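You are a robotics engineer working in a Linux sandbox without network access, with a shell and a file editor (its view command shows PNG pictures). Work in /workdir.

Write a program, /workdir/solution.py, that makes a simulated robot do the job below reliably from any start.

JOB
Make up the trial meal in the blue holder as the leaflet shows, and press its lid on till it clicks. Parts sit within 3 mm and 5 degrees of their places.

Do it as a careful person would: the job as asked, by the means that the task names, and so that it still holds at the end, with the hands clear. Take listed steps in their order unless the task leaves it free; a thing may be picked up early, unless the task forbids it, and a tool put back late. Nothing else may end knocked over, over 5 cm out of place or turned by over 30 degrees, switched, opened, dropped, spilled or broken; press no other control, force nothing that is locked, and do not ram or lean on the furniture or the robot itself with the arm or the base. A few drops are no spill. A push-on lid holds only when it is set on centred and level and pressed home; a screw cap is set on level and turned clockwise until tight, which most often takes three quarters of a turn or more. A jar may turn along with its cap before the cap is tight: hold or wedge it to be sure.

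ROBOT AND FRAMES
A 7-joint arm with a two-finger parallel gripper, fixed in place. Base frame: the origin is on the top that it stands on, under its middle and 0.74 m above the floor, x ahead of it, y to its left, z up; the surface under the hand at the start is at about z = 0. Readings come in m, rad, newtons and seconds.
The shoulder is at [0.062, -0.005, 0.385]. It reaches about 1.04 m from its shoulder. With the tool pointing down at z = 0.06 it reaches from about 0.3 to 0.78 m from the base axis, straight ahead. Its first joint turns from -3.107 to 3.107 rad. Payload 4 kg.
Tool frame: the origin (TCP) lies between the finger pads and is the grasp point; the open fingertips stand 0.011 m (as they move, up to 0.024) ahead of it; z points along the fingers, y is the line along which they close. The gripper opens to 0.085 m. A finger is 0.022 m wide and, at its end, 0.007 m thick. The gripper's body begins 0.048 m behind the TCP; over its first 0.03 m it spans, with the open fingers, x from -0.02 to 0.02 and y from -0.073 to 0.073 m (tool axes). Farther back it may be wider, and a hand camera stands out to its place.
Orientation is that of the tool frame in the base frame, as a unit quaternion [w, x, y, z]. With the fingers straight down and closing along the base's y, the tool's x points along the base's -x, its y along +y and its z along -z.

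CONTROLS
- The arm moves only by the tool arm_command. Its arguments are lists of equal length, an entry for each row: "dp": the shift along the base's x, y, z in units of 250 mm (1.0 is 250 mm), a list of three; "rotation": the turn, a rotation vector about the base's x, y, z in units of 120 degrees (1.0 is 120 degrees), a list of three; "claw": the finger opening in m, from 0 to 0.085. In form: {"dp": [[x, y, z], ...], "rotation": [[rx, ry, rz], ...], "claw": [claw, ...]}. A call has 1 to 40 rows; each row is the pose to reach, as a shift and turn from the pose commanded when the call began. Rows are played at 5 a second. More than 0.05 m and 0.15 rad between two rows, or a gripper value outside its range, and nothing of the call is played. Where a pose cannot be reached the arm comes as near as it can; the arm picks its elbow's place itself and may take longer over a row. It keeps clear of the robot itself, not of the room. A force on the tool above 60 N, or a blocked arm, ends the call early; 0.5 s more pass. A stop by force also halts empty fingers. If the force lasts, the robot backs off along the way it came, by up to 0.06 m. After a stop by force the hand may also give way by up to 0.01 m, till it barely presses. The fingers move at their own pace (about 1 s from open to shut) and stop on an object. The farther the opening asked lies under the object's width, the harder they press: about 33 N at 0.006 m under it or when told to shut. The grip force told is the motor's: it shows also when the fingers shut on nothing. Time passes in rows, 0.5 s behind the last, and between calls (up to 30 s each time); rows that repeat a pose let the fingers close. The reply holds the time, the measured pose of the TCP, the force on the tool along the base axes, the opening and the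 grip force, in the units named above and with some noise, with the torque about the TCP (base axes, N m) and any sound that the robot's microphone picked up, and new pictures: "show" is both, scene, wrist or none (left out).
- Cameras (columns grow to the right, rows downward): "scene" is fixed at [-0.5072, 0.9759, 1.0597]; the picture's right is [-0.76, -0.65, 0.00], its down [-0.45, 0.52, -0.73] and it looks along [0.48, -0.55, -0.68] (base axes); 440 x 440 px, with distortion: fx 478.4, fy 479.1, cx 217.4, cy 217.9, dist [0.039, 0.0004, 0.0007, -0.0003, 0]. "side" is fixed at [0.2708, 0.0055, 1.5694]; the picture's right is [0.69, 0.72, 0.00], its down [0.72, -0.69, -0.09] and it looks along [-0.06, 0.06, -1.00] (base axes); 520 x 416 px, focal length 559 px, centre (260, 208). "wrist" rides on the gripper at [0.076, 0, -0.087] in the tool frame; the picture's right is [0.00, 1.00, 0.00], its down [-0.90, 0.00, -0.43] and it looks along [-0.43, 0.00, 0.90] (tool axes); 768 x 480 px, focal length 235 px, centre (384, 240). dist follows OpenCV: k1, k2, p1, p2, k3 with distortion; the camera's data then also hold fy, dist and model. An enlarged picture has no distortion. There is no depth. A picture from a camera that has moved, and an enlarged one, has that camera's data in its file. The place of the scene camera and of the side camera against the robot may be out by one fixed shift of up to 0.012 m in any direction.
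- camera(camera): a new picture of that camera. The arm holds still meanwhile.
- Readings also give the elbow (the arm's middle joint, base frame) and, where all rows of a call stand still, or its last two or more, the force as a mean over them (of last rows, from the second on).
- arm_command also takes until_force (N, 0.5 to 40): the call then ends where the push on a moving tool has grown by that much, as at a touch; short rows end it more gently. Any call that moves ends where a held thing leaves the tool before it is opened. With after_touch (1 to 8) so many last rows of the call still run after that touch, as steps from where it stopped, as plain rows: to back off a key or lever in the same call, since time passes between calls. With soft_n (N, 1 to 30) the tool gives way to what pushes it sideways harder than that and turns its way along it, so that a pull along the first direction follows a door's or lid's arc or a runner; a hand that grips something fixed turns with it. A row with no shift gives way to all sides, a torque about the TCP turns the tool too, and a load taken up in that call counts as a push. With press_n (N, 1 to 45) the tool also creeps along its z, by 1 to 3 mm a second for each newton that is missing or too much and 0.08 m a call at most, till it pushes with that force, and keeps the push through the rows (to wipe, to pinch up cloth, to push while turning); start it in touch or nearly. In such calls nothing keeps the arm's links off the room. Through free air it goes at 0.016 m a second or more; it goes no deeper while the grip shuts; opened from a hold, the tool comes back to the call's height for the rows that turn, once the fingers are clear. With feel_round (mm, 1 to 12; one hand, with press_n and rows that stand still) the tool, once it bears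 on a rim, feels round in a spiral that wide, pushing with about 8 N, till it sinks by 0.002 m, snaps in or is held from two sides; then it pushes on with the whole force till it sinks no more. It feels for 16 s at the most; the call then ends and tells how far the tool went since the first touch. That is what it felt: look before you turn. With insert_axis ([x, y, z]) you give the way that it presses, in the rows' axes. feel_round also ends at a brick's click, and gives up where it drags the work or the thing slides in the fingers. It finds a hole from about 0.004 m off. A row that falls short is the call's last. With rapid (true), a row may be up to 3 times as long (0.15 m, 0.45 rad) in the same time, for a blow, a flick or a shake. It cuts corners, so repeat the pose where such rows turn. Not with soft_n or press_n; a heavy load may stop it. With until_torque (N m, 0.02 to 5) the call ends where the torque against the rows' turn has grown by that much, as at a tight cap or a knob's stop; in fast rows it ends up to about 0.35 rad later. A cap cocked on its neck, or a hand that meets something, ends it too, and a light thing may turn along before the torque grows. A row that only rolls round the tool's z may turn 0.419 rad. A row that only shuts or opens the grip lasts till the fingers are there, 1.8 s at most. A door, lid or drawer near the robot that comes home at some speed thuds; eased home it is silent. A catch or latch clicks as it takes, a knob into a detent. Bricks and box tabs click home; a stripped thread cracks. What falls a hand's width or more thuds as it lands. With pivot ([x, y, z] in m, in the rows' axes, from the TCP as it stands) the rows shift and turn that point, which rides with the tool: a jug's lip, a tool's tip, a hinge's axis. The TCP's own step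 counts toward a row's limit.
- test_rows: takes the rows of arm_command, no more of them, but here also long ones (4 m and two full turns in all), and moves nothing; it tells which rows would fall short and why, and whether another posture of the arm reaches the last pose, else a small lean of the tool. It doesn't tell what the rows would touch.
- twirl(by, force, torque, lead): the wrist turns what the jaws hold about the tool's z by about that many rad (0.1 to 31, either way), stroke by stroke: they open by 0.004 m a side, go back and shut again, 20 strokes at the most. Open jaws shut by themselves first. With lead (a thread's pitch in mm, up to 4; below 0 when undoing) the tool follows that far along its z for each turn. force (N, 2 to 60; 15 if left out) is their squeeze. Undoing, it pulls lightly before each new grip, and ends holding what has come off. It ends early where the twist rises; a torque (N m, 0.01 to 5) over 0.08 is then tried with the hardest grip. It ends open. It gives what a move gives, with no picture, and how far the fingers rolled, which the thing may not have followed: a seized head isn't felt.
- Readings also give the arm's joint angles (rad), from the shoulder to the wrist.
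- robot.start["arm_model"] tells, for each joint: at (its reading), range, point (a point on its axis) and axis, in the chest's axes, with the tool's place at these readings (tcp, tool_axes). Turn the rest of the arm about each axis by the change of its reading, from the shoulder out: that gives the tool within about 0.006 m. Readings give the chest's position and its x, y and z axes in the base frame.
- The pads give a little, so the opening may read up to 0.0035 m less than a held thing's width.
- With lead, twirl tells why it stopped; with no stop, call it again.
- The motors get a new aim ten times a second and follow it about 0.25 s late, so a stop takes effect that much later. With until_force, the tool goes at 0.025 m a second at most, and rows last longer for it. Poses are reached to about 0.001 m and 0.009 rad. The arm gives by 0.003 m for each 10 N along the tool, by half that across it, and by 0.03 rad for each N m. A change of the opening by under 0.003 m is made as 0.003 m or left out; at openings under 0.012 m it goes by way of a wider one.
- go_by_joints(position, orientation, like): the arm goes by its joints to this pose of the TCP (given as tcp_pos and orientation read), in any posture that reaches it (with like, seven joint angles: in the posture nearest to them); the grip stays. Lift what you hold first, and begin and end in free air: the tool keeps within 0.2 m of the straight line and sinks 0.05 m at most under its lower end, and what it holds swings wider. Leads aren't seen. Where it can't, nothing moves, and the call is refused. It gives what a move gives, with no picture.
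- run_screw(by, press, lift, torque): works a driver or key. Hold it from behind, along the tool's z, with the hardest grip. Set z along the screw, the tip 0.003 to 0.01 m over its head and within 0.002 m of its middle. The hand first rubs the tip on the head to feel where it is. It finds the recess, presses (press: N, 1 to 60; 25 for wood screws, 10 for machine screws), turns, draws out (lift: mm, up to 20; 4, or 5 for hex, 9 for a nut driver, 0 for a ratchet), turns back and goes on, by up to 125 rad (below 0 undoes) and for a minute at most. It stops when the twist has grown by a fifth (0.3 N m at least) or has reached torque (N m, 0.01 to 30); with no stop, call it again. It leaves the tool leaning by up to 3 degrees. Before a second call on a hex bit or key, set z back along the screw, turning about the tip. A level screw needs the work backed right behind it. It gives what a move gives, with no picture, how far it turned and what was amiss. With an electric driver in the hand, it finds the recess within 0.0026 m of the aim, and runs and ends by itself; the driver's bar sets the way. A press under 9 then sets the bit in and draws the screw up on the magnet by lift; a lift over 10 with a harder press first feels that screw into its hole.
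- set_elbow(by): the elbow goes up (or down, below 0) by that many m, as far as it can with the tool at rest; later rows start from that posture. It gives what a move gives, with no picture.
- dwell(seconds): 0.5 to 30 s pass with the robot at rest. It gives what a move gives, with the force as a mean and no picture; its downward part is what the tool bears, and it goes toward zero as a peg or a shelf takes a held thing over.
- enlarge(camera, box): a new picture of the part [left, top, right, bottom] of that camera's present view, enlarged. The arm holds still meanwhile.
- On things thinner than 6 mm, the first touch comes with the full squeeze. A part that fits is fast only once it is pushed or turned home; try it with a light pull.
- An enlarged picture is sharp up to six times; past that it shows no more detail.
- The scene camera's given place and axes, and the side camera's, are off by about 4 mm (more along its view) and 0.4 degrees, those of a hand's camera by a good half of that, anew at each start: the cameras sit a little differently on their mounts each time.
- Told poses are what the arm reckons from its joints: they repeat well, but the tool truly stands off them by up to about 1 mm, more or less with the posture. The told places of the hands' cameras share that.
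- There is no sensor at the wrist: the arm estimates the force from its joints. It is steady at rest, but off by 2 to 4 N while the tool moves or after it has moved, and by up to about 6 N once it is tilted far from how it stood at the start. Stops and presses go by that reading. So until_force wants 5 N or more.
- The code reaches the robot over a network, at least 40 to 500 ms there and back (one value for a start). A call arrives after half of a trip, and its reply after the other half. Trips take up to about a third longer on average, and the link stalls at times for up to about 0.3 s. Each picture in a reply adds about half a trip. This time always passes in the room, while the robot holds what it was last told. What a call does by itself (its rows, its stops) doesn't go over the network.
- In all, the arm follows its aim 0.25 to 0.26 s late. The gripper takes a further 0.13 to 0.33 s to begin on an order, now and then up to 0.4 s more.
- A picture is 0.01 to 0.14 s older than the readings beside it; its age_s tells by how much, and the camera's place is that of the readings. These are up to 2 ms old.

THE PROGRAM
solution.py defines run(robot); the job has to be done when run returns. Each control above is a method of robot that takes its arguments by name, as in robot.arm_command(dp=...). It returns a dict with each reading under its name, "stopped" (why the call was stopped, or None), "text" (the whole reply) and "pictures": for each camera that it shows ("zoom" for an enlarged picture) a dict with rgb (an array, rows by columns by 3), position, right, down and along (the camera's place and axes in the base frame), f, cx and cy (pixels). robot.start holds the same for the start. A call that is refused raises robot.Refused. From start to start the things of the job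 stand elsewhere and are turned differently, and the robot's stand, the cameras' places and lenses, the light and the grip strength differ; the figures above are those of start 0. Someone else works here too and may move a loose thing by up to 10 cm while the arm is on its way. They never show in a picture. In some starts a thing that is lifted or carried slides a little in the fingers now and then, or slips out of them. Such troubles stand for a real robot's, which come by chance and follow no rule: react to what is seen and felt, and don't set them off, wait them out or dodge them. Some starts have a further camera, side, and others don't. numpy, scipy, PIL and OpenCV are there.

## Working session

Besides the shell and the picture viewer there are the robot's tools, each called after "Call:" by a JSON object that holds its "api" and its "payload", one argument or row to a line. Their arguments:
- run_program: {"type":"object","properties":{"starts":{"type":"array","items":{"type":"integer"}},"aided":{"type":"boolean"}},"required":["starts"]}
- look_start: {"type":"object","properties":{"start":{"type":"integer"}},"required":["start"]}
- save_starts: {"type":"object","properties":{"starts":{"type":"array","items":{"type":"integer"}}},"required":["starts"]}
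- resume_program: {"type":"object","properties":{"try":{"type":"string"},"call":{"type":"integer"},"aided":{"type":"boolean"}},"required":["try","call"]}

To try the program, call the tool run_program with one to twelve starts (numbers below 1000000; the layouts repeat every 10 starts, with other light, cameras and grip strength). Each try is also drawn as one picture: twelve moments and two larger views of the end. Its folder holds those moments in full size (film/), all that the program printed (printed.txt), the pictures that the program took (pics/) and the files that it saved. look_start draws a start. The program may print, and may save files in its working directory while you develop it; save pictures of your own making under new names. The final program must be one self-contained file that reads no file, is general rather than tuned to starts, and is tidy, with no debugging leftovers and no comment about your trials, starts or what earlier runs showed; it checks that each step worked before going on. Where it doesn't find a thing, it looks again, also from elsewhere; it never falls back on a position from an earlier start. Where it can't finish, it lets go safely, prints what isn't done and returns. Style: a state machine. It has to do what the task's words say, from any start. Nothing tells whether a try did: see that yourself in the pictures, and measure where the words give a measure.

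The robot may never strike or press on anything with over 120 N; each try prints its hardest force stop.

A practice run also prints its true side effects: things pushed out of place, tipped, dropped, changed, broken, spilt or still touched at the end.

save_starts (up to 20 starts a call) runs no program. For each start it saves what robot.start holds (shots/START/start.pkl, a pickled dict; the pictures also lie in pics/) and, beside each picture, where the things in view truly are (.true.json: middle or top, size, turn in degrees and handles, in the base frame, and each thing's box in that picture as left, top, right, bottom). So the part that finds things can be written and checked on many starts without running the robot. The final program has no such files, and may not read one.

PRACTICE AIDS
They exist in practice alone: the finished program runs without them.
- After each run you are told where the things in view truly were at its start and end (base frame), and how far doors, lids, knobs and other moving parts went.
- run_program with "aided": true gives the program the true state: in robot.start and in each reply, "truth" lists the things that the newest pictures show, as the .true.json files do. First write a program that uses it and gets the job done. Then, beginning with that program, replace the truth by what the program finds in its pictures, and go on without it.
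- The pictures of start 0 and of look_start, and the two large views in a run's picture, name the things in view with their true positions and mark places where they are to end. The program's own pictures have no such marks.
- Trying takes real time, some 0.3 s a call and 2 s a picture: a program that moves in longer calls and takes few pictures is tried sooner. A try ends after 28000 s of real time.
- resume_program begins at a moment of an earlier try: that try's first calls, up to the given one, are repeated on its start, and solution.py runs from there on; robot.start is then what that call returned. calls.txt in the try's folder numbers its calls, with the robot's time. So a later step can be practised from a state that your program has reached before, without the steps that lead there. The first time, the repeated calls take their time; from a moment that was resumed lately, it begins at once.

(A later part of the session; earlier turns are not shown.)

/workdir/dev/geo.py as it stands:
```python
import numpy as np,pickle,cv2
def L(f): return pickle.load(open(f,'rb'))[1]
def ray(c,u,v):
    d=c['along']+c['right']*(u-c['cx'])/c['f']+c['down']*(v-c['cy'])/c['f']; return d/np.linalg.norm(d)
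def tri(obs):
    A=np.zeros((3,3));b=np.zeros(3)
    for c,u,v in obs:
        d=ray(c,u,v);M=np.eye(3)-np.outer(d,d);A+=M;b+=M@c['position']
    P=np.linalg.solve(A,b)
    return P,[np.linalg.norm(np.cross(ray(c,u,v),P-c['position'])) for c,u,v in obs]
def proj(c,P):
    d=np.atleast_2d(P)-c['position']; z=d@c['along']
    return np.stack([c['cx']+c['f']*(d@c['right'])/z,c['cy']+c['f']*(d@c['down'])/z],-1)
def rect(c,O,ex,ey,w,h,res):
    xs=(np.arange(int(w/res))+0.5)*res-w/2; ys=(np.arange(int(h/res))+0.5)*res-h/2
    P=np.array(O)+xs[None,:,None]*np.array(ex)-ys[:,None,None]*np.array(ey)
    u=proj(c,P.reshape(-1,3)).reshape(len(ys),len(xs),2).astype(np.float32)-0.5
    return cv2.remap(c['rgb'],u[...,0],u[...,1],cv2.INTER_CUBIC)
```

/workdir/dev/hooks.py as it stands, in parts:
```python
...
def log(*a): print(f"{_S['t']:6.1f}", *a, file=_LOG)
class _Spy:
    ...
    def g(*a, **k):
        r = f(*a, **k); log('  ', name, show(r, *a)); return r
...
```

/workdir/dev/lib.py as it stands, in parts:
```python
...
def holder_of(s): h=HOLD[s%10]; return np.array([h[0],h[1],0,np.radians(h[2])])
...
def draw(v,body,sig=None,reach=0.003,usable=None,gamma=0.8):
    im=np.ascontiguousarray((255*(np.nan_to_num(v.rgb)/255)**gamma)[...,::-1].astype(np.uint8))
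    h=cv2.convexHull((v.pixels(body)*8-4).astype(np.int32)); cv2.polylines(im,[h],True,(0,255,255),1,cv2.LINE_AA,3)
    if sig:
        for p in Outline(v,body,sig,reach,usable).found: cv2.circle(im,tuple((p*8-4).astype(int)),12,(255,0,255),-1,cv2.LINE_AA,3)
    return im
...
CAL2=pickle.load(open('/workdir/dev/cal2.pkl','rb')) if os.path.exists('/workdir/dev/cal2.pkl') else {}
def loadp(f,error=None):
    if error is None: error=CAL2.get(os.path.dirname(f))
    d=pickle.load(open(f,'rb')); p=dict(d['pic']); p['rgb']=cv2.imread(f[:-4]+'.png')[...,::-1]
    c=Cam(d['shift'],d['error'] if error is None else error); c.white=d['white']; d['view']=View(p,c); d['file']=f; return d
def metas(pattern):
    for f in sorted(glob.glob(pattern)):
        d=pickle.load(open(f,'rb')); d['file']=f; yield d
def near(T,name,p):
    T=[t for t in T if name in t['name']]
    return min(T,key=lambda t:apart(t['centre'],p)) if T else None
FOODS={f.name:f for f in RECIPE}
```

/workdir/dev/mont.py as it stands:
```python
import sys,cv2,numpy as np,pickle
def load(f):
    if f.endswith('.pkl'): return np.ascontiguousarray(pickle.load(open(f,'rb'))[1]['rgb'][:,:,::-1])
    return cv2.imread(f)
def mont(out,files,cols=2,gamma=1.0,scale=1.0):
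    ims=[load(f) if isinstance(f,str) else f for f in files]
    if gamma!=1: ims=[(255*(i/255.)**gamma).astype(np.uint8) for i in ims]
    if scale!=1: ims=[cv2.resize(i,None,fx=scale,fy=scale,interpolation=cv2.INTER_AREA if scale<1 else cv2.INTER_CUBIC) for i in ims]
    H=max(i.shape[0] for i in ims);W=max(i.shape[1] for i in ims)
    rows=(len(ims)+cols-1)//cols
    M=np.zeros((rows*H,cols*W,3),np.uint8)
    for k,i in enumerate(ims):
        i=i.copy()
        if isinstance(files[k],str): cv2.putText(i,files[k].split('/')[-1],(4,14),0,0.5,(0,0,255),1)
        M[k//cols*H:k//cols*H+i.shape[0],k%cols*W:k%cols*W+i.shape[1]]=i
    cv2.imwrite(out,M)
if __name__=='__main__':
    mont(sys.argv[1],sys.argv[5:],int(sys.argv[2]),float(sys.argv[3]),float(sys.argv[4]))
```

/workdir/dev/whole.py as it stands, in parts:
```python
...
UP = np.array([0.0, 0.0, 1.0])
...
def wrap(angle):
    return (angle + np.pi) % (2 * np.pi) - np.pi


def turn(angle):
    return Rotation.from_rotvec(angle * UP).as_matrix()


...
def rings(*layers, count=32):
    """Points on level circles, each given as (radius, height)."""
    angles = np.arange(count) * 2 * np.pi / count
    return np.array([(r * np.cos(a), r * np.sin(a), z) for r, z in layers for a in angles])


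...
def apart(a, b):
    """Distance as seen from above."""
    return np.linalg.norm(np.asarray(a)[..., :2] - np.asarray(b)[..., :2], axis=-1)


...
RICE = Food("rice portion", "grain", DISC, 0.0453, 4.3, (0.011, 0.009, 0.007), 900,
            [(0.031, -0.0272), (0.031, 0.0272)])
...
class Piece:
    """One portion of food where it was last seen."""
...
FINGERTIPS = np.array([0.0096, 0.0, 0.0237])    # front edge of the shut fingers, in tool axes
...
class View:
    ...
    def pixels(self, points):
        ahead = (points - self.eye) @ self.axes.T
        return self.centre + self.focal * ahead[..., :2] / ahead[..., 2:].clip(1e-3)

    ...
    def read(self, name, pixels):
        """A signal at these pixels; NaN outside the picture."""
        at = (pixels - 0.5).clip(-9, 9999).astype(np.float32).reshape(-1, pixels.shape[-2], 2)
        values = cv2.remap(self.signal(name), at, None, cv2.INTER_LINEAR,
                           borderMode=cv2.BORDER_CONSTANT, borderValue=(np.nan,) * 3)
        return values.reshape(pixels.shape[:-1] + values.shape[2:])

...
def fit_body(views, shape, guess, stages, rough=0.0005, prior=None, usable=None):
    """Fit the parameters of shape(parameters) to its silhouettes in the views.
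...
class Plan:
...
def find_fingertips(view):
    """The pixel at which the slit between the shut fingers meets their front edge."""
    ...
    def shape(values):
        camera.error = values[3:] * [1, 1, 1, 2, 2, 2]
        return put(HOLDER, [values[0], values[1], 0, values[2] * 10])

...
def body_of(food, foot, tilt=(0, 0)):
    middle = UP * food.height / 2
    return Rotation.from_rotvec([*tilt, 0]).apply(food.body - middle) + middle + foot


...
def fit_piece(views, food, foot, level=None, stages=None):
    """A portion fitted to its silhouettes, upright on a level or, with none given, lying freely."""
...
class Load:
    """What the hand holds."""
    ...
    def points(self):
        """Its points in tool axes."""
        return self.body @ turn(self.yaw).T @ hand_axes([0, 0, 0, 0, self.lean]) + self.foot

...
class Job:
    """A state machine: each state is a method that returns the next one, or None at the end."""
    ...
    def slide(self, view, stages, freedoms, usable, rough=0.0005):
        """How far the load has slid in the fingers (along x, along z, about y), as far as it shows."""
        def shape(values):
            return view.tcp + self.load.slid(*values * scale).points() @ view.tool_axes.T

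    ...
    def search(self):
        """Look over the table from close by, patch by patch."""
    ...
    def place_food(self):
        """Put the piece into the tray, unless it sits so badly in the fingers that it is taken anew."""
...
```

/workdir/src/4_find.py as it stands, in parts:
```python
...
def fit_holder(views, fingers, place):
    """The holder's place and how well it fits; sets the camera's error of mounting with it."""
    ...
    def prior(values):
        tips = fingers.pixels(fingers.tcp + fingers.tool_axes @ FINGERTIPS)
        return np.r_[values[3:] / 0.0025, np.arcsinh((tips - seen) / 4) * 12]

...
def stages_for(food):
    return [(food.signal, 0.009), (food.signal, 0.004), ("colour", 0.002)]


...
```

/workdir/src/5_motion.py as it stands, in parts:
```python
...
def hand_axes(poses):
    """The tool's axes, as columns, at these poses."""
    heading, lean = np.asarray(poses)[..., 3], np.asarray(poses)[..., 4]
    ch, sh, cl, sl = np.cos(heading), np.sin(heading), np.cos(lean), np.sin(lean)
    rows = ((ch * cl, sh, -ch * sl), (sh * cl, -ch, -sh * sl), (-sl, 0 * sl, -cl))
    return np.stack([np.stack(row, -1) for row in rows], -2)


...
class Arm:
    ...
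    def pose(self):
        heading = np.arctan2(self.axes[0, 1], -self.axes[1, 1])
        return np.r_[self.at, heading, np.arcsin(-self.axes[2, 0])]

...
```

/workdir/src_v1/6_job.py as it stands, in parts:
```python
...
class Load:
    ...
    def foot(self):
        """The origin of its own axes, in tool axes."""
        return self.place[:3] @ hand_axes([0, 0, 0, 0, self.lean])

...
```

```bash
cd /workdir; for d in runs/01[345]_start3?; do echo $d; sed -n '/STATE press_lid\|STATE seat_lid\|STATE close_lid/,$p' $d/log.txt | grep "until_force\|press_n" | sed -E "s/ q \[[^]]*\]//; s/ +/ /g; s/the force on the tool changed by as much as was aske//" | cut -c1-170 | head -n 4; done;  sed -n '/1577.2 STATE press_lid/,$p' runs/016_start41/log.txt | sed -E "s/ q \[[^]]*\]//; s/ +/ /g" | grep until | cut -c1-200; grep -n "lid" src_v1/*job*.py | head -40
```

```text
runs/013_start30
runs/014_start30
 516.1 #325 arm 5 {'until_force': 6} [0.2416, 0.2026, 0.0764] w 0.022 27.8 F [-1.9, 1.8, 2.0] stopped in row 5: d; the commanded pose now lies on the row's line, as far a
 518.0 #326 arm 7 {'until_force': 20} [0.2412, 0.2026, 0.0751] w 0.022 27.9 F [-2.8, 1.2, 3.9] stopped in row 6: d; the commanded pose now lies on the row's line, as far 
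runs/014_start31
 627.4 #381 arm 5 {'until_force': 6} [0.3155, -0.0233, 0.0864] w 0.0221 38.8 F [-1.1, -0.5, -1.0] stopped in row 4: d; the commanded pose now lies on the row's line, as f
 629.6 #382 arm 12 {'until_force': 20} [0.3166, -0.0234, 0.0833] w 0.0221 38.7 F [0.8, -0.5, 3.4] stopped in row 8: d; the commanded pose now lies on the row's line, as f
runs/015_start32
runs/015_start33
runs/015_start34
runs/015_start35
runs/015_start36
runs/015_start37
runs/015_start38
runs/015_start39
1596.5 #788 arm 6 {'until_force': 6.0} [0.3172, -0.0209, 0.078] w 0.022 28.2 F [-1.8, -0.4, -0.9] stopped in row 5: the force on the tool changed by as much as was aske 
1607.9 #797 arm 6 {'until_force': 6.0} [0.3169, -0.0205, 0.0771] w 0.022 29.2 F [0.7, -0.5, -1.4] stopped in row 6: the force on the tool changed by as much as was aske 
1609.8 #798 arm 8 {'until_force': 25} [0.317, -0.0212, 0.0753] w 0.022 28.5 F [-0.2, -0.1, 1.4] stopped in row 6: the force on the tool changed by as much as was aske snap 
src_v1/6_job.py:52:        self.holder = self.leaflet = self.tray = self.lid = self.plan = None
src_v1/6_job.py:59:    def solids(self, but=None):
src_v1/6_job.py:60:        solids = ROBOT + self.mats + [p.solid() for p in self.loose + self.inside if p is not but]
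src_v1/6_job.py:61:        for place, solids_of in ((self.holder, holder_solids), (self.leaflet, leaflet_solids),
src_v1/6_job.py:62:                                 (self.tray, tray_solids), (self.lid, lid_solids)):
src_v1/6_job.py:64:                solids = solids + solids_of(place)
src_v1/6_job.py:65:        return solids
src_v1/6_job.py:67:    def solids_near(self, point, but=None):
src_v1/6_job.py:68:        return [solid for solid in self.solids(but)
src_v1/6_job.py:69:                if solid.distance(point + np.outer([0, 0.15], UP)).min() < 0.15]
src_v1/6_job.py:83:        for solid in self.solids(self.piece):
src_v1/6_job.py:84:            spots = spots[solid.distance(spots + UP * 0.008) > radius + 0.025]
src_v1/6_job.py:95:        self.arm.follow(route(self.arm.pose, goal, self.balls(), self.solids()), exact)
src_v1/6_job.py:120:        solids, screens = self.solids(), ROBOT + leaflet_solids(self.leaflet)[:1]
src_v1/6_job.py:124:                    and clearance(poses[k], self.balls(), solids) > 0.012:
src_v1/6_job.py:173:        self.lid, _ = find_lid(self.plan, plain_table(self.plan))
src_v1/6_job.py:226:        return self.fetch_lid
src_v1/6_job.py:247:        solids, balls = self.solids(place), hand_balls(width + 0.02)
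src_v1/6_job.py:254:            if cost < best[0] and reachable(poses).all() and clearance(poses, balls, solids).min() > 0:
src_v1/6_job.py:328:            poses = poses[clearance(poses, hand_balls(width), self.solids_near(spot, self.piece)) > 0]
src_v1/6_job.py:335:        solids, now = self.solids_near(piece.foot, piece), self.arm.pose
src_v1/6_job.py:351:                room = clearance(grasps, np.r_[hand_balls(width), hand_balls(width + play)], solids)
src_v1/6_job.py:428:    # ---- states: the lid
src_v1/6_job.py:430:    def fetch_lid(self):
src_v1/6_job.py:431:        if self.lid is None:
src_v1/6_job.py:432:            raise Trouble("the lid is not in sight")
src_v1/6_job.py:433:        views, (lid, fit) = self.measure_flat(LID_RIM, self.lid, "line", [(0.06, 0), (-0.06, 0)], (0.012, 0.006), 0.0008)
src_v1/6_job.py:435:            raise Trouble("the lid is not where it was")
src_v1/6_job.py:436:        self.lid = lid
src_v1/6_job.py:438:        grasp = self.plan_flat(LID, lid, (0, 0, 0.0125), (0, np.pi), goals, 0.022)
src_v1/6_job.py:439:        self.take_flat(LID, lid, grasp, 0.022)
src_v1/6_job.py:440:        self.lid = None
src_v1/6_job.py:441:        return self.press_lid
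src_v1/6_job.py:443:    def press_lid(self):
src_v1/6_job.py:456:        self.lid = goal
src_v1/6_job.py:457:        self.measure_flat(LID_RIM, self.lid, "line", [(0, 0)], (0.006,), 0.0008)
src_v1/6_job_old.py:52:        self.holder = self.leaflet = self.tray = self.lid = self.plan = None
src_v1/6_job_old.py:59:    def solids(self, but=None):
src_v1/6_job_old.py:60:        solids = ROBOT + self.mats + [p.solid() for p in self.loose + self.inside if p is not but]
src_v1/6_job_old.py:61:        for place, solids_of in ((self.holder, holder_solids), (self.leaflet, leaflet_solids),
```

```bash
cd /workdir; python3 dev/mont.py v/a.png 2 0.8 0.8 runs/016_start40/p0628_press_lid.png runs/016_start41/p0711_press_lid.png runs/016_start40/p0638_check_lid.png runs/016_start41/p08*_check_lid.png; python3 -c "
import cv2;print(cv2.imread('/workdir/v/a.png').shape)"
```

```text
(768, 1228, 3)
```

View /workdir/v/a.png

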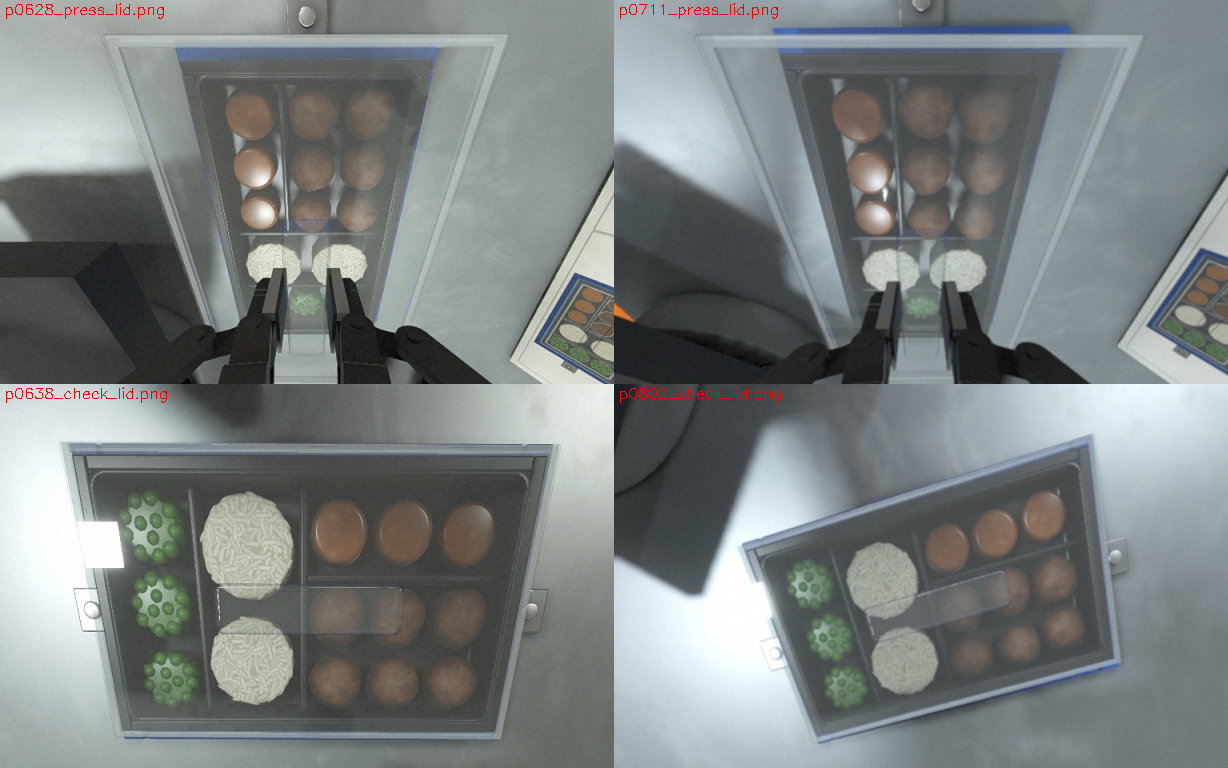

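```bash
cd /workdir; cat > dev/a1.py <<'E'
from lib import *
# in-hand offset (truth) against measured slide; landing against release pose
for d in sys.argv[1:]:
    M=list(metas(d+'/p*.pkl')); log=open(d+'/log.txt').read().split('\n'); print(d, (M[-1]['error']*1000).round(1))
    for i,m in enumerate(M):
        if 'place_food' not in m['file']: continue
        n=m['file'][-20:-4]; f=FOODS[m['food']]; pose=m['pose']; A=hand_axes(pose); foot=pose[:3]+A@m['load'][0]
        t=near(m['truth'],f.name,foot); off=(np.array(t['centre'])-foot-UP*f.height/2)@A
        k=next(k for k,l in enumerate(log) if 'PIC '+n.lstrip('/') in l or n in l); slide=log[k+1].split('slide')[1]
        nx=M[i+1]; 
        if 'inspect' not in nx['file'] or 'put_aside' in log[k+2]: print(f.name[:4],'true in hand',(off*1000).round(1),'slide',slide); continue
        rel=[l for l in log[k+2:k+6] if '#' in l][1]; tcp=np.array(eval(re.search(r'\[[^]]*\]',rel).group(0)))
        e=near(nx['truth'],f.name,m['spot']); e=np.array(e['centre'])
        H=turn(pose[3])*[1,-1,1]
        print(f.name[:4],'true in hand',(off*1000).round(1),'slide',slide,'tcp-plan',((tcp-pose[:3])@H*1000)[:2].round(1),'landed-spot (tool)',((e-m['spot'])@H*1000)[:2].round(1),'hd',round(np.degrees(wrap(pose[3]-m['holder'][3]))))
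E
python3 dev/a1.py runs/016_start40 runs/016_start41
```

```text
runs/016_start40 [ 1.5 -0.6 -0.   2.8  4.3  2. ]
meat true in hand [0.4 0.8 0. ] slide  [0.7] tcp-plan [-0.   0.4] landed-spot (tool) [-0.6  0.8] hd 180
meat true in hand [-0.1 -0.4  0. ] slide  [0.6] tcp-plan [-0.2 -0.3] landed-spot (tool) [-0.1 -0.4] hd 135
meat true in hand [-0.5 -0.   1. ] slide  [0.6] tcp-plan [-0.3  0.4] landed-spot (tool) [0.  0.8] hd 150
meat true in hand [0.8 0.6 0. ] slide  [0.9] tcp-plan [-0.5 -0.1] landed-spot (tool) [-0.2  0.6] hd 90
meat true in hand [-0.2  0.1  0. ] slide  [1.2] tcp-plan [-0.5 -0. ] landed-spot (tool) [-0.2  0.1] hd 90
meat true in hand [-0.2  0.3  0. ] slide  [0.6] tcp-plan [ 0.1 -0.4] landed-spot (tool) [0.8 0.3] hd 90
grav true in hand [-0.1  0.7 -0.5] slide  [0.1] tcp-plan [-0.3  0.5] landed-spot (tool) [-0.1  0.7] hd 90
grav true in hand [-0.2 -0.   0.5] slide  [0.6] tcp-plan [-0.1  0. ] landed-spot (tool) [0.7 0.2] hd 105
grav true in hand [ 0.8  0.3 -1. ] slide  [0.4] tcp-plan [-0.1  0.2] landed-spot (tool) [0.8 0.4] hd 90
rice true in hand [-0.9  0.4  0.3] slide  [-0.4] tcp-plan [-0.3 -0.1] landed-spot (tool) [-0.9  0.4] hd 90
rice true in hand [-50.   14.6  49.6] slide  [-4.1]
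rice true in hand [ 0.6  0.3 -1. ] slide  [-0.9] tcp-plan [0.3 0.2] landed-spot (tool) [-0.2  0.5] hd 75
pea  true in hand [-0.2  0.1 -2.1] slide  [-0.7] tcp-plan [0.7 0.4] landed-spot (tool) [0.8 1. ] hd 165
pea  true in hand [-0.3 -0.2  0.6] slide  [1.4] tcp-plan [-1.6  0.5] landed-spot (tool) [-1.5  0.5] hd 180
pea  true in hand [-0.2 -0.4  0. ] slide  [1.3] tcp-plan [-0.7 -0.9] landed-spot (tool) [-0.4 -1.4] hd 165
runs/016_start41 [  0.1   2.7   0.9 -13.9  -0.8  -1.3]
meat true in hand [1.5 0.5 0.2] slide  [-1.4] tcp-plan [ 1.  -0.3] landed-spot (tool) [ 2.9 -1. ] hd 180
meat true in hand [ 0.5  0.3 -0.4] slide  [-1.5] tcp-plan [ 0.1 -0.6] landed-spot (tool) [ 2.2 -0.4] hd 135
meat true in hand [ 2.6 -0.1  0. ] slide  [-0.3] tcp-plan [-0.1  0.1] landed-spot (tool) [ 2.6 -0.1] hd 150
meat true in hand [1.  0.1 3.2] slide  [-0.7] tcp-plan [1.1 0.1] landed-spot (tool) [ 1.1 -0.4] hd 90
meat true in hand [1.2 0.2 2.9] slide  [-0.] tcp-plan [-1.1 -0.1] landed-spot (tool) [ 1.  -0.1] hd 90
meat true in hand [ 0.3 -0.2  0. ] slide  [-1.4] tcp-plan [ 0.5 -0.7] landed-spot (tool) [ 1.  -0.9] hd 90
grav true in hand [0.8 0.3 0.4] slide  [-3.1]
grav true in hand [ 1.4  0.9 -0.6] slide  [-1.3] tcp-plan [ 0.2 -0.5] landed-spot (tool) [ 1.5 -0.6] hd 90
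grav true in hand [1.4 0.4 0.2] slide  [-1.5] tcp-plan [ 0.6 -0.4] landed-spot (tool) [ 2.2 -0.1] hd 105
grav true in hand [ 1.5  0.2 -0.8] slide  [-1.9] tcp-plan [1.4 0.4] landed-spot (tool) [2.2 0. ] hd 90
rice true in hand [ 0.4 -0.1 -0.3] slide  [-3.4]
rice true in hand [ 0.6  0.5 -0.1] slide  [-2.4]
rice true in hand [ 1.6 -0.7 -0.6] slide  [-1.4] tcp-plan [-0.  -0.6] landed-spot (tool) [ 1.9 -0.7] hd 90
rice true in hand [1.3 0.6 0.4] slide  [-1.8] tcp-plan [ 1.6 -0.9] landed-spot (tool) [ 2.  -0.5] hd 75
pea  true in hand [1.1 0.1 0.7] slide  [-1.1] tcp-plan [ 0.6 -0.2] landed-spot (tool) [0.8 0.1] hd 165
pea  true in hand [ 1.1  1.3 -0.4] slide  [-1.] tcp-plan [0.5 1.1] landed-spot (tool) [1.9 0.6] hd -180
pea  true in hand [ 1.8  0.7 -0.4] slide  [-0.8] tcp-plan [ 0.4 -0.2] landed-spot (tool) [ 2.3 -0.2] hd 165
```

```bash
cd /workdir; cat > dev/a2.py <<'E'
from lib import *
ims=[]
for d in sys.argv[1:]:
    M=[m for m in metas(d+'/p00*_begin.pkl')]; k=[i for i,m in enumerate(M) if m['width']<0.01][0]
    last=list(metas(d+'/p*_inspect.pkl'))[0]
    v=loadp(M[k]['file'],last['error'])['view']; px=find_fingertips(v); q=v.pixels(v.tcp+v.tool_axes@FINGERTIPS)
    v.camera.error=np.zeros(6); z=v.pixels(v.tcp+v.tool_axes@FINGERTIPS)
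    print(d,'found',px,'fitted',q,'nominal',z,'px/mm',v.focal/130, v.rgb.shape)
    im=np.ascontiguousarray((255*(v.rgb/255)**0.6)[...,::-1].astype(np.uint8))
    for p,c in((px,(0,0,255)),(q,(0,255,0)),(z,(255,0,0))): cv2.drawMarker(im,tuple(p.astype(int)),c,cv2.MARKER_CROSS,14,1)
    ims.append(im)
cv2.imwrite('v/a.png',np.hstack(ims))
E
python3 dev/a2.py runs/016_start40 runs/016_start41
```

```text
runs/016_start40 found [373.5 255. ] fitted [373.516 255.016] nominal [384.    252.422] px/mm 10.855384615384615 (480, 768, 3)
runs/016_start41 found [382.5 275. ] fitted [382.349 243.   ] nominal [384.    252.422] px/mm 10.855384615384615 (480, 768, 3)
```

View /workdir/v/a.png

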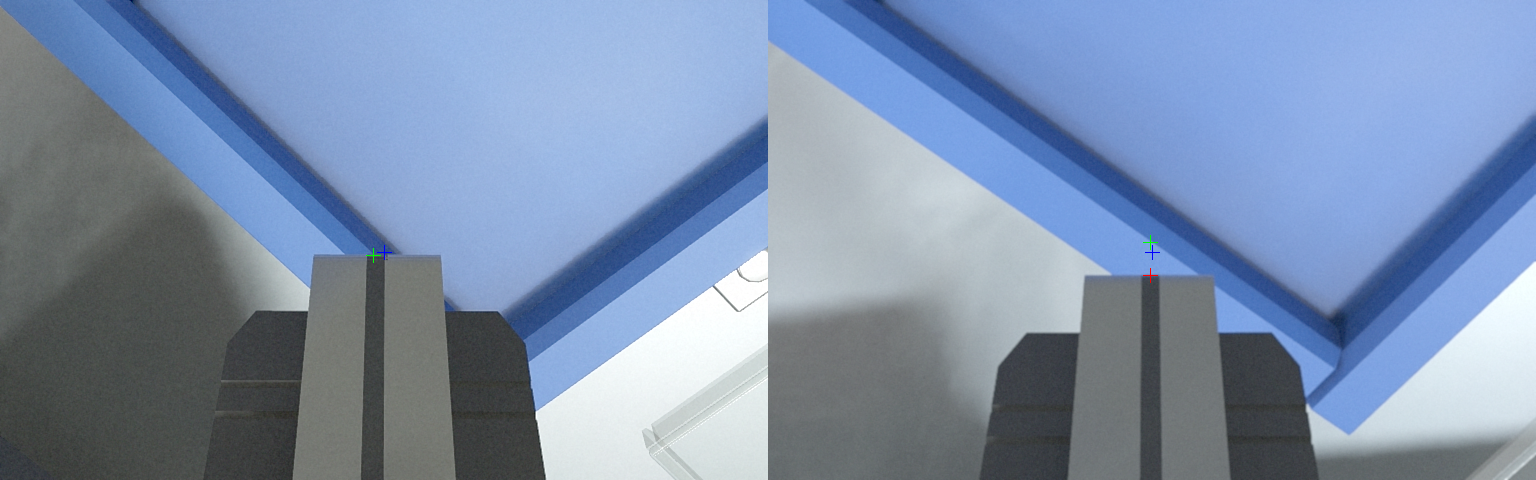

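```bash
cd /workdir; sed -i 's|np.arcsinh((tips - seen) / 4) \* 12\]|3 * (tips - seen)]|' src/4_find.py; grep -n "tips - seen" src/4_find.py
cat > dev/recal.py <<'E'
from lib import *
for d in sys.argv[1:]:
    d=d.rstrip('/'); M=[m for m in metas(d+'/p00*_begin.pkl')]; s=int(d.split('start')[1]); k=[i for i,m in enumerate(M) if m['width']<0.01][0]
    v=loadp(M[k]['file'],np.zeros(6))['view']; views=[]; v.camera.white=list(metas(d+'/p*_inspect.pkl'))[0]['white']
    for m in M[k-3:k]:
        w=loadp(m['file'])['view']; w.camera=v.camera; views.append(w)
    px=find_fingertips(v)
    h,fit=fit_holder(views,v,holder_of(s)+[0.003,-0.002,0,0.01])
    print(s,px,(v.camera.error*1000).round(1),fit.round(2),((h-holder_of(s))*1000).round(1),v.pixels(v.tcp+v.tool_axes@FINGERTIPS)-px); CAL2[d]=v.camera.error.copy()
pickle.dump(CAL2,open('dev/cal2.pkl','wb'))
E
python3 dev/recal.py runs/016_start40 runs/016_start41
cat > dev/a3.py <<'E'
from lib import *
for d in sys.argv[1:]:
    out=[]
    for m in metas(d+'/p*place_food.pkl'):
        v=loadp(m['file'])['view']; f=FOODS[m['food']]; pose=m['pose']; A=hand_axes(pose); foot=pose[:3]+A@m['load'][0]
        t=near(m['truth'],f.name,foot); off=(np.array(t['centre'])-foot-UP*f.height/2)@A
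        j=Job.__new__(Job); j.load=Load(f.body,*m['load'])
        s=j.slide(v,stages_for(f),1,lambda view, points: np.abs((points - view.tcp) @ view.tool_axes[:, 1]) < 0.75 * f.radius)
        out.append(f'{f.name[0]} {s[0]*1000-off[0]*1000:.1f}')
    print(d,' | '.join(out))
E
python3 dev/a3.py runs/016_start40 runs/016_start41
```

```text
57:        return np.r_[values[3:] / 0.0025, 3 * (tips - seen)]
40 [373.5 255. ] [ 1.5 -0.6 -0.   2.8  4.3  2. ] 0.99 [-0.4 -0.1  0.   0.8] [0.016 0.016]
41 [382.5 275. ] [-0.1 -2.2  0.9  1.6 -1.7 -0.6] 1.0 [-0.  -0.1  0.   1.1] [-0.003 -0.016]
runs/016_start40 m 0.3 | m 0.7 | m 1.1 | m 0.0 | m 1.4 | m 0.8 | g 0.2 | g 0.7 | g -0.4 | r 0.4 | r 45.9 | r -1.6 | p -0.5 | p 1.7 | p 1.4
runs/016_start41 m 0.4 | m 1.3 | m 0.4 | m 1.7 | m 1.9 | m 1.5 | g -0.6 | g 0.5 | g 0.3 | g -0.3 | r -0.7 | r 0.1 | r 0.2 | r 0.0 | p 1.0 | p 1.2 | p 0.5
```

```bash
cd /workdir; cat > dev/a4.py <<'E'
from lib import *
ims=[]
for fn in sys.argv[1:]:
    m=loadp(fn); v=m['view']; f=FOODS[m['food']]; ld=Load(f.body,*m['load'])
    us=lambda view, points: np.abs((points - view.tcp) @ view.tool_axes[:, 1]) < 0.75 * f.radius
    im=draw(v,v.tcp+ld.points()@v.tool_axes.T,'colour',0.002,us); h,w=im.shape[:2]; ims.append(cv2.resize(im,(400*w//h,400))[:,:][:,max(0,(400*w//h-400)//2):][:,:400])
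ims=[np.pad(i,((0,0),(0,400-i.shape[1]),(0,0))) for i in ims]
cv2.imwrite('v/a.png',np.vstack([np.hstack(ims[i:i+4]) for i in range(0,len(ims),4)]))
E
F=($(ls runs/016_start40/*place_food.pkl)); G=($(ls runs/016_start41/*place_food.pkl)); python3 dev/a4.py ${F[1]} ${F[4]} ${G[3]} ${G[4]} ${F[7]} ${F[10]} ${F[11]} ${F[13]}
```

```text
(no output)
```

View /workdir/v/a.png

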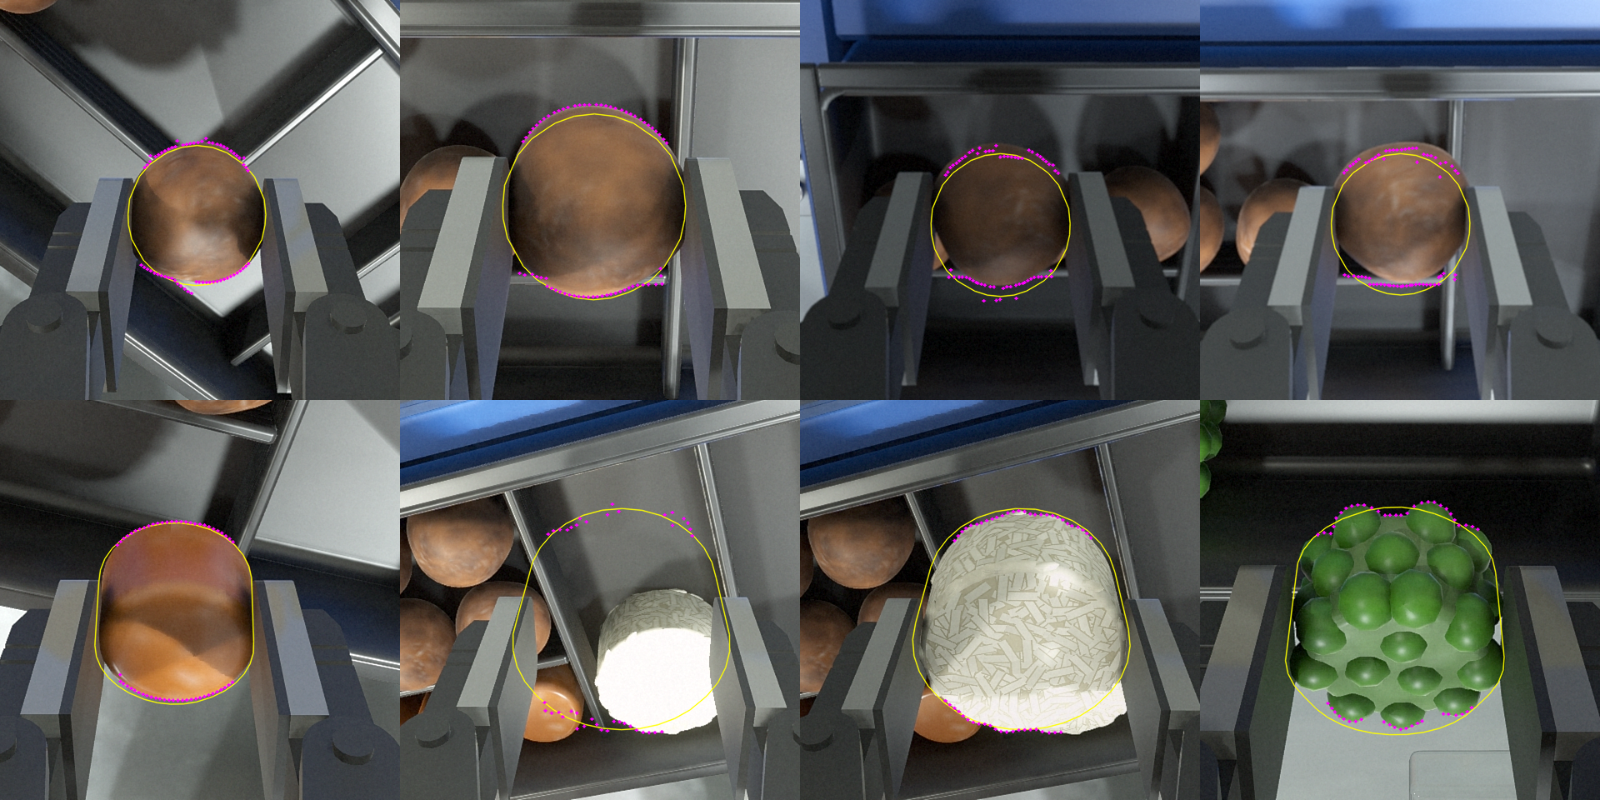

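```bash
cd /workdir; cat > dev/a5.py <<'E'
from lib import *
d='runs/016_start40'; M=list(metas(d+'/p*_fetch_food.pkl')); ims=[]
for a,b in zip(M,M[1:]):
    if a['food']=='rice portion' and b['food']==a['food'] and a['pose'][2]>b['pose'][2]+0.02 and b['t']-a['t']<15 and apart(b['foot'],[0.34,-0.27])<0.03:
        V=[loadp(m['file'])['view'] for m in (a,b)]; t=near(b['truth'],'rice',b['foot'])
        p=fit_piece(V,RICE,b['foot']); print(a['file'][-24:],t['centre'],t['tilt'],{k:t[k] for k in t if k in('axes','up','rot','quat')},'| fit',p.foot+UP*0.012,np.round(p.tilt,2),round(p.score,2))
        ims+=[cv2.resize(draw(v,body_of(RICE,p.foot,p.tilt),'colour',0.002),(400,250*1)) if 0 else draw(v,body_of(RICE,p.foot,p.tilt),'colour',0.002) for v in V]
print(t)
ims=[np.pad(i,((0,480-i.shape[0]),(0,0),(0,0)))[:,max(0,(i.shape[1]-480)//2):][:,:480] for i in ims]; ims=[cv2.resize(np.pad(i,((0,0),(0,480-i.shape[1]),(0,0))),(400,400)) for i in ims][:8]
cv2.imwrite('v/a.png',np.vstack([np.hstack(ims[i:i+4]) for i in range(0,len(ims),4)]))
E
python3 dev/a5.py
```

```text
t40/p0275_fetch_food.pkl [0.341, -0.268, 0.02] 23 {} | fit [ 0.341 -0.269  0.022] [-0.09 -0.14] 0.62
t40/p0312_fetch_food.pkl [0.339, -0.27, 0.019] 21 {} | fit [ 0.339 -0.271  0.021] [-0.02 -0.14] 0.63
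t40/p0363_fetch_food.pkl [0.337, -0.272, 0.019] 20 {} | fit [ 0.337 -0.272  0.018] [0.07 0.08] 0.79
t40/p0403_fetch_food.pkl [0.336, -0.273, 0.018] 19 {} | fit [ 0.336 -0.273  0.018] [0.08 0.03] 0.78
t40/p0441_fetch_food.pkl [0.335, -0.278, 0.017] 15 {} | fit [ 0.334 -0.279  0.017] [ 0.13 -0.05] 0.83
t40/p0484_fetch_food.pkl [0.334, -0.279, 0.017] 15 {} | fit [ 0.333 -0.279  0.016] [0.14 0.04] 0.87
{'name': 'rice portion', 'centre': [0.334, -0.279, 0.017], 'size': [0.047, 0.047, 0.024], 'yaw': -34.0, 'tilt': 15, 'foot_top_z': [-0.003, 0.037]}
```

View /workdir/v/a.png

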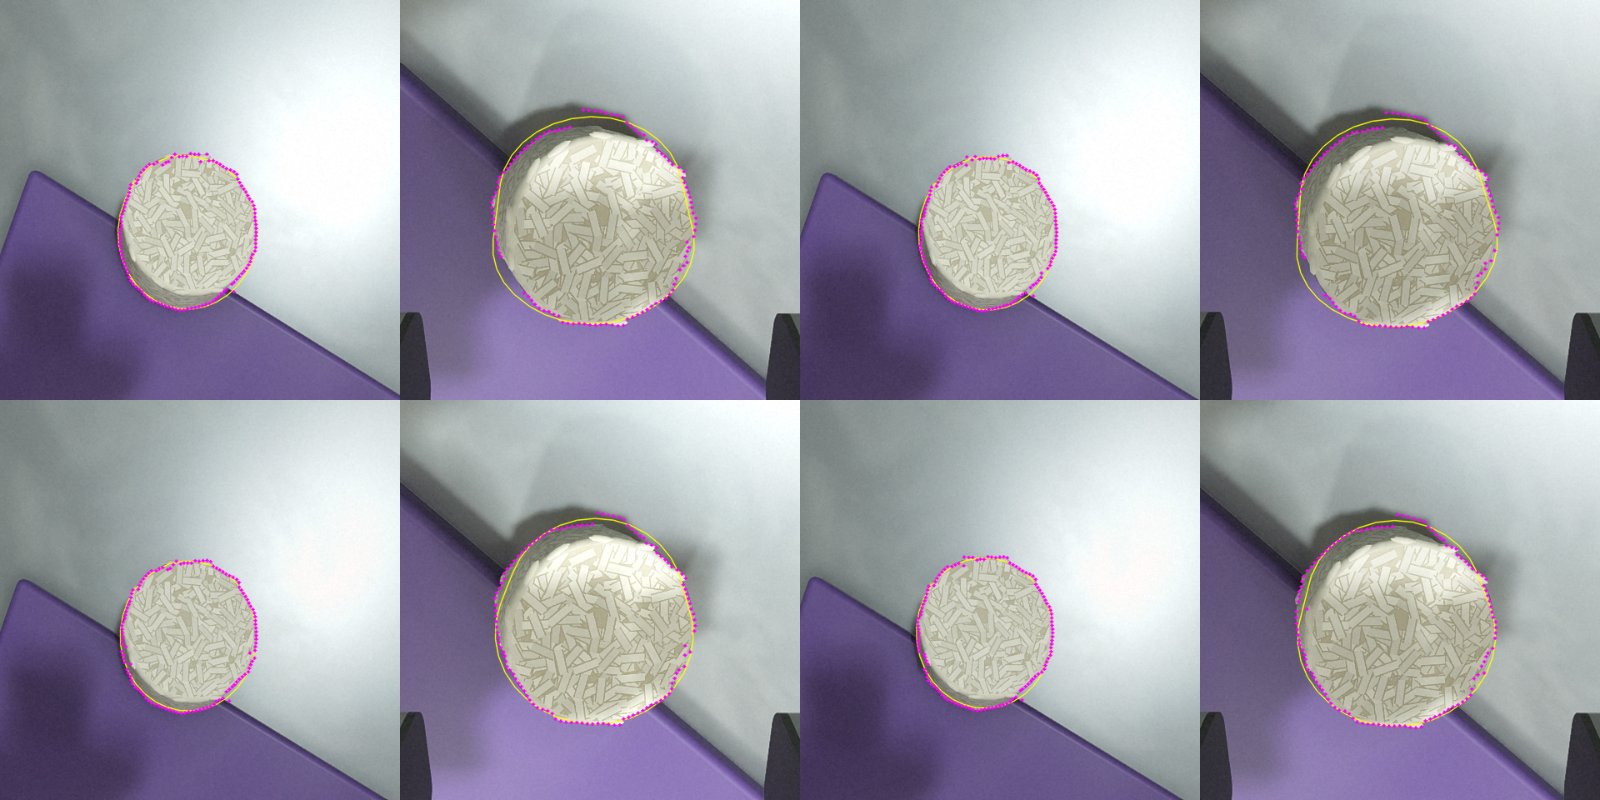

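```bash
cd /workdir; cat > dev/a6.py <<'E'
from lib import *
def free(views,food,foot,tilt,sig=0.004):
    values, fit = fit_body(views, lambda v: body_of(food, v[:3], v[3:] * 50), np.r_[foot, np.array(tilt)/50], stages_for(food), prior=lambda v: (v[3:]-np.array(tilt)/50) / sig)
    return Piece(food, values[:3], fit, tuple(values[3:] * 50))
for d in sys.argv[1:]:
  M=list(metas(d+'/p*_fetch_food.pkl'))
  for a,b in zip(M,M[1:]):
    if a['food']!='meatball' and b['food']==a['food'] and a['pose'][2]>b['pose'][2]+0.02 and b['t']-a['t']<15 and apart(a['foot'],b['foot'])<0.02:
        f=FOODS[a['food']]; V=[loadp(m['file'])['view'] for m in (a,b)]; t=near(b['truth'],f.name,b['foot']); t0=time.time()
        p0=free(V,f,b['foot'],(0,0),0.002); lv=min((0,0.01),key=lambda z:abs(z-p0.foot[2])); up=fit_piece(V,f,p0.foot,lv)
        P=[free(V,f,p0.foot,g[:2]) for g in rings((0.4,0),count=6)]; p=max(P,key=lambda p:p.score)
        print(a['file'][13:22],f.name[:4],'tilt',t['tilt'],f'up {up.score:.2f} | free {p0.score:.2f} z {p0.foot[2]*1000:.1f}',np.round(p0.tilt,2),f'| multi {p.score:.2f}',np.round(p.tilt,2),((p.middle-t['centre'])*1000).round(1),f'{time.time()-t0:.1f}s')
E
python3 dev/a6.py runs/016_start40 > v/o1.txt & python3 dev/a6.py runs/016_start41; wait; cat v/o1.txt; ls runs/015_start33 | head -40 | tr '\n' ' '
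```

```text
t41/p0366 grav tilt 0 up 0.91 | free 0.95 z 10.9 [-0.04 -0.  ] | multi 0.92 [-0.02  0.  ] [-0.1 -1.  -0. ] 0.4s
t41/p0386 grav tilt 0 up 0.93 | free 0.93 z 0.0 [0.02 0.05] | multi 0.93 [0.02 0.05] [-0.1 -0.4 -0.5] 0.4s
t41/p0422 grav tilt 0 up 0.93 | free 0.93 z -0.0 [-0.    0.03] | multi 0.94 [0.03 0.07] [ 0.   0.1 -1. ] 0.4s
t41/p0451 grav tilt 0 up 0.88 | free 0.88 z 10.2 [-0.02  0.02] | multi 0.92 [0.08 0.03] [-0.1  0.2 -1.1] 0.4s
t41/p0468 grav tilt 0 up 0.99 | free 0.97 z 0.3 [0.04 0.02] | multi 1.00 [ 0.01 -0.02] [ 0.4 -0.7  0.2] 0.4s
t41/p0490 rice tilt 0 up 0.95 | free 0.81 z 11.6 [-0.13  0.05] | multi 0.87 [ 0.07 -0.03] [ 0.2  0.3 -1.1] 0.5s
t41/p0516 rice tilt 0 up 0.92 | free 0.93 z -1.3 [0.08 0.15] | multi 0.88 [0.1  0.16] [-0.3  0.1 -1.4] 0.5s
t41/p0538 rice tilt 0 up 0.90 | free 0.90 z -1.3 [0.05 0.15] | multi 0.90 [0.08 0.16] [-0.4  0.9 -1.5] 0.5s
t41/p0575 rice tilt 0 up 0.84 | free 0.82 z -1.5 [0.02 0.16] | multi 0.80 [0.04 0.19] [-0.7  0.9 -1.7] 0.5s
t41/p0597 rice tilt 0 up 0.90 | free 0.90 z -1.1 [ 0.1 -0. ] | multi 0.92 [0.13 0.04] [ 0.1  0.6 -1.4] 0.5s
t41/p0619 pea  tilt 0 up 0.88 | free 0.84 z 0.4 [-0.05  0.03] | multi 0.88 [-0.06  0.08] [-0.9 -0.2  0.1] 0.4s
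t41/p0652 pea  tilt 0 up 0.82 | free 0.83 z -1.4 [ 0.17 -0.04] | multi 0.88 [-0.03  0.07] [-0.3 -1.1  0.6] 0.4s
t41/p0685 pea  tilt 0 up 0.85 | free 0.83 z 0.4 [-0.05 -0.01] | multi 0.85 [-0.07 -0.  ] [-0.1 -1.1  0.5] 0.4s
t40/p0189 grav tilt 0 up 0.94 | free 0.98 z 9.1 [0.02 0.04] | multi 0.98 [0.04 0.03] [-0.8 -0.3 -1.4] 0.4s
t40/p0221 grav tilt 0 up 0.94 | free 0.97 z -0.6 [0.04 0.04] | multi 0.97 [0.04 0.03] [-0.2 -0.6 -1.1] 0.4s
t40/p0237 grav tilt 0 up 0.96 | free 0.97 z -0.5 [0.   0.05] | multi 0.98 [0.02 0.04] [-0.8 -0.7 -1. ] 0.4s
t40/p0275 rice tilt 23 up 0.51 | free 0.62 z 9.8 [-0.09 -0.14] | multi 0.94 [0.4  0.01] [-0.2 -0.4 -1.3] 0.5s
t40/p0312 rice tilt 21 up 0.47 | free 0.63 z 9.3 [-0.02 -0.14] | multi 0.93 [0.38 0.  ] [-0.5 -0.3 -0.7] 0.5s
t40/p0363 rice tilt 20 up 0.56 | free 0.79 z 6.3 [0.07 0.08] | multi 0.90 [0.33 0.01] [-0.   0.1 -1. ] 0.5s
t40/p0403 rice tilt 19 up 0.45 | free 0.78 z 5.7 [0.08 0.03] | multi 0.89 [ 0.33 -0.  ] [-0.1  0.3 -0.7] 0.5s
t40/p0441 rice tilt 15 up 0.48 | free 0.83 z 5.4 [ 0.13 -0.05] | multi 0.87 [ 0.28 -0.01] [-0.7 -0.8 -0.2] 0.5s
t40/p0484 rice tilt 15 up 0.54 | free 0.87 z 4.4 [0.14 0.04] | multi 0.91 [0.26 0.  ] [-0.4 -0.2 -0.5] 0.5s
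t40/p0502 rice tilt 0 up 0.93 | free 0.95 z -2.0 [-0.06  0.08] | multi 0.83 [-0.16  0.12] [-0.7 -0.1 -2.4] 0.5s
t40/p0525 pea  tilt 0 up 0.82 | free 0.86 z 8.7 [0.08 0.06] | multi 0.88 [-0.1  -0.03] [-0.4 -0.9  0. ] 0.4s
t40/p0559 pea  tilt 0 up 0.79 | free 0.83 z 0.1 [-0.06 -0.01] | multi 0.85 [-0.05 -0.  ] [-0.1 -0.9  0. ] 0.4s
t40/p0598 pea  tilt 0 up 0.82 | free 0.87 z 0.2 [-0.01 -0.04] | multi 0.86 [-0.05 -0.09] [ 0.6 -0.7  0.6] 0.4s
calls.txt end.pkl film film.png log.txt p0004_survey.pkl p0004_survey.png p0006_survey.pkl p0006_survey.png p0008_survey.pkl p0008_survey.png p0010_survey.pkl p0010_survey.png p0012_survey.pkl p0012_survey.png p0014_survey.pkl p0014_survey.png p0016_survey.pkl p0016_survey.png p0018_survey.pkl p0018_survey.png p0020_survey.pkl p0020_survey.png p0022_survey.pkl p0022_survey.png p0024_survey.pkl p0024_survey.png p0026_survey.pkl p0026_survey.png p0029_survey.pkl p0029_survey.png p0031_survey.pkl p0031_survey.png p0033_survey.pkl p0033_survey.png p0036_fetch_food.pkl p0036_fetch_food.png p0038_fetch_food.pkl p0038_fetch_food.png p0042_fetch_food.pkl 
```

```bash
cd /workdir; f() { grep '  #' $1 | awk -v a=$2 -v b=$3 '$1>=a && $1<=b' | sed -E "s/ q \[[^]]*\]//; s/ +/ /g" | cut -c1-150; echo; }; f runs/016_start41/log.txt 770 776; f runs/016_start41/log.txt 1081 1088; f runs/016_start40/log.txt 583 593; cat > dev/grips.py <<'E'
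import sys,re
for d in sys.argv[1:]:
    L=open(d+'/log.txt').read().split('\n'); out=[]
    for i,l in enumerate(L):
        if ' piece [' in l and 'foot None' not in l:
            st=[x for x in L[:i] if 'STATE fetch_food' in x][-1]; nm=st.split("'")[1][0]
            c=[re.search(r'w ([\d.]+) ([\d.]+)',x).groups() for x in L[max(0,i-4):i] if ' arm ' in x][-2:]
            out.append(f"{nm}{float(c[0][0])*1000:.1f}/{c[0][1]}>{c[-1][1]}")
    print(d,' '.join(out))
E
python3 dev/grips.py runs/016*
```

```text
 770.5 #389 arm 4 [0.4028, -0.12, 0.0558] w 0.0461 0.0 F [-4.2, -1.1, -0.5] 
 772.1 #390 arm 5 {'until_force': 6.0} [0.4026, -0.1205, 0.0323] w 0.0461 0.1 F [-0.6, 0.4, -1.2] 
 773.7 #391 arm 3 [0.4026, -0.1203, 0.0325] w 0.0275 3.5 F [-0.4, 0.5, -0.8] 
 775.2 #392 arm 6 [0.4026, -0.1203, 0.0868] w 0.0264 0.1 F [-3.5, 0.1, -1.0] stopped in row 5: the held thing left the tool; the commanded pose is 

1081.0 #541 arm 4 [0.3775, -0.1628, 0.0669] w 0.0632 0.0 F [-1.5, -0.3, -0.5] 
1082.8 #542 arm 6 {'until_force': 6.0} [0.3774, -0.1627, 0.0379] w 0.0632 0.0 F [-0.5, -0.7, -0.1] 
1084.4 #543 arm 3 [0.3775, -0.1627, 0.0381] w 0.0452 3.9 F [-0.5, -0.9, 0.3] 
1087.1 #544 arm 6 [0.3776, -0.1625, 0.0951] w 0.0412 0.1 F [-1.8, 1.9, -0.5] stopped in row 6: the held thing left the tool; the commanded pose is 

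 583.3 #320 arm 6 {'until_force': 6.0} [0.3398, -0.2717, 0.0487] w 0.0627 0.0 F [0.7, 0.6, -0.1] 
 585.1 #321 arm 3 [0.3399, -0.2718, 0.0487] w 0.0429 0.1 F [1.2, 0.3, -0.7] 
 586.2 #322 arm 3 [0.3402, -0.272, 0.0492] w 0.0405 1.3 F [1.7, 0.4, 0.3] 
 588.0 #323 arm 6 [0.34, -0.272, 0.0969] w 0.04 0.0 F [0.2, 0.4, -2.2] 
 592.3 #324 arm 18 [0.2678, 0.1688, 0.0965] w 0.04 0.0 F [2.5, -1.0, 0.4] 
 592.3 #325 PIC p0325_place_food

runs/016_start40 m29.7/8.4>8.3 m27.9/6.6>7.0 m28.8/8.9>8.2 m29.3/11.2>11.6 m28.8/10.1>9.4 m29.3/10.6>10.3 g27.5/3.9>3.9 g27.3/1.4>1.5 g27.5/2.8>2.8 r45.1/5.4>5.9 r40.5/3.3>0.2 r40.5/1.3>0.0 r44.0/2.3>0.1 r44.4/2.9>0.1 r45.5/7.4>7.3 r44.9/5.8>5.3 p31.2/3.5>2.9 p31.7/3.8>4.0 p31.7/3.2>3.2
runs/016_start41 m28.7/4.1>4.3 m29.3/14.2>14.5 m28.4/8.1>8.5 m30.4/14.3>13.7 m27.5/7.5>7.2 m28.7/7.8>8.3 g27.5/3.6>3.2 g27.5/3.5>0.1 g27.5/4.1>3.2 g27.5/3.7>2.8 g27.3/3.5>2.3 r45.2/4.8>4.6 r44.7/5.3>5.1 r45.2/3.9>0.1 r44.7/7.8>7.5 r45.5/4.8>4.8 p31.6/4.5>5.0 p30.7/3.6>3.6 p31.3/4.4>4.5
```

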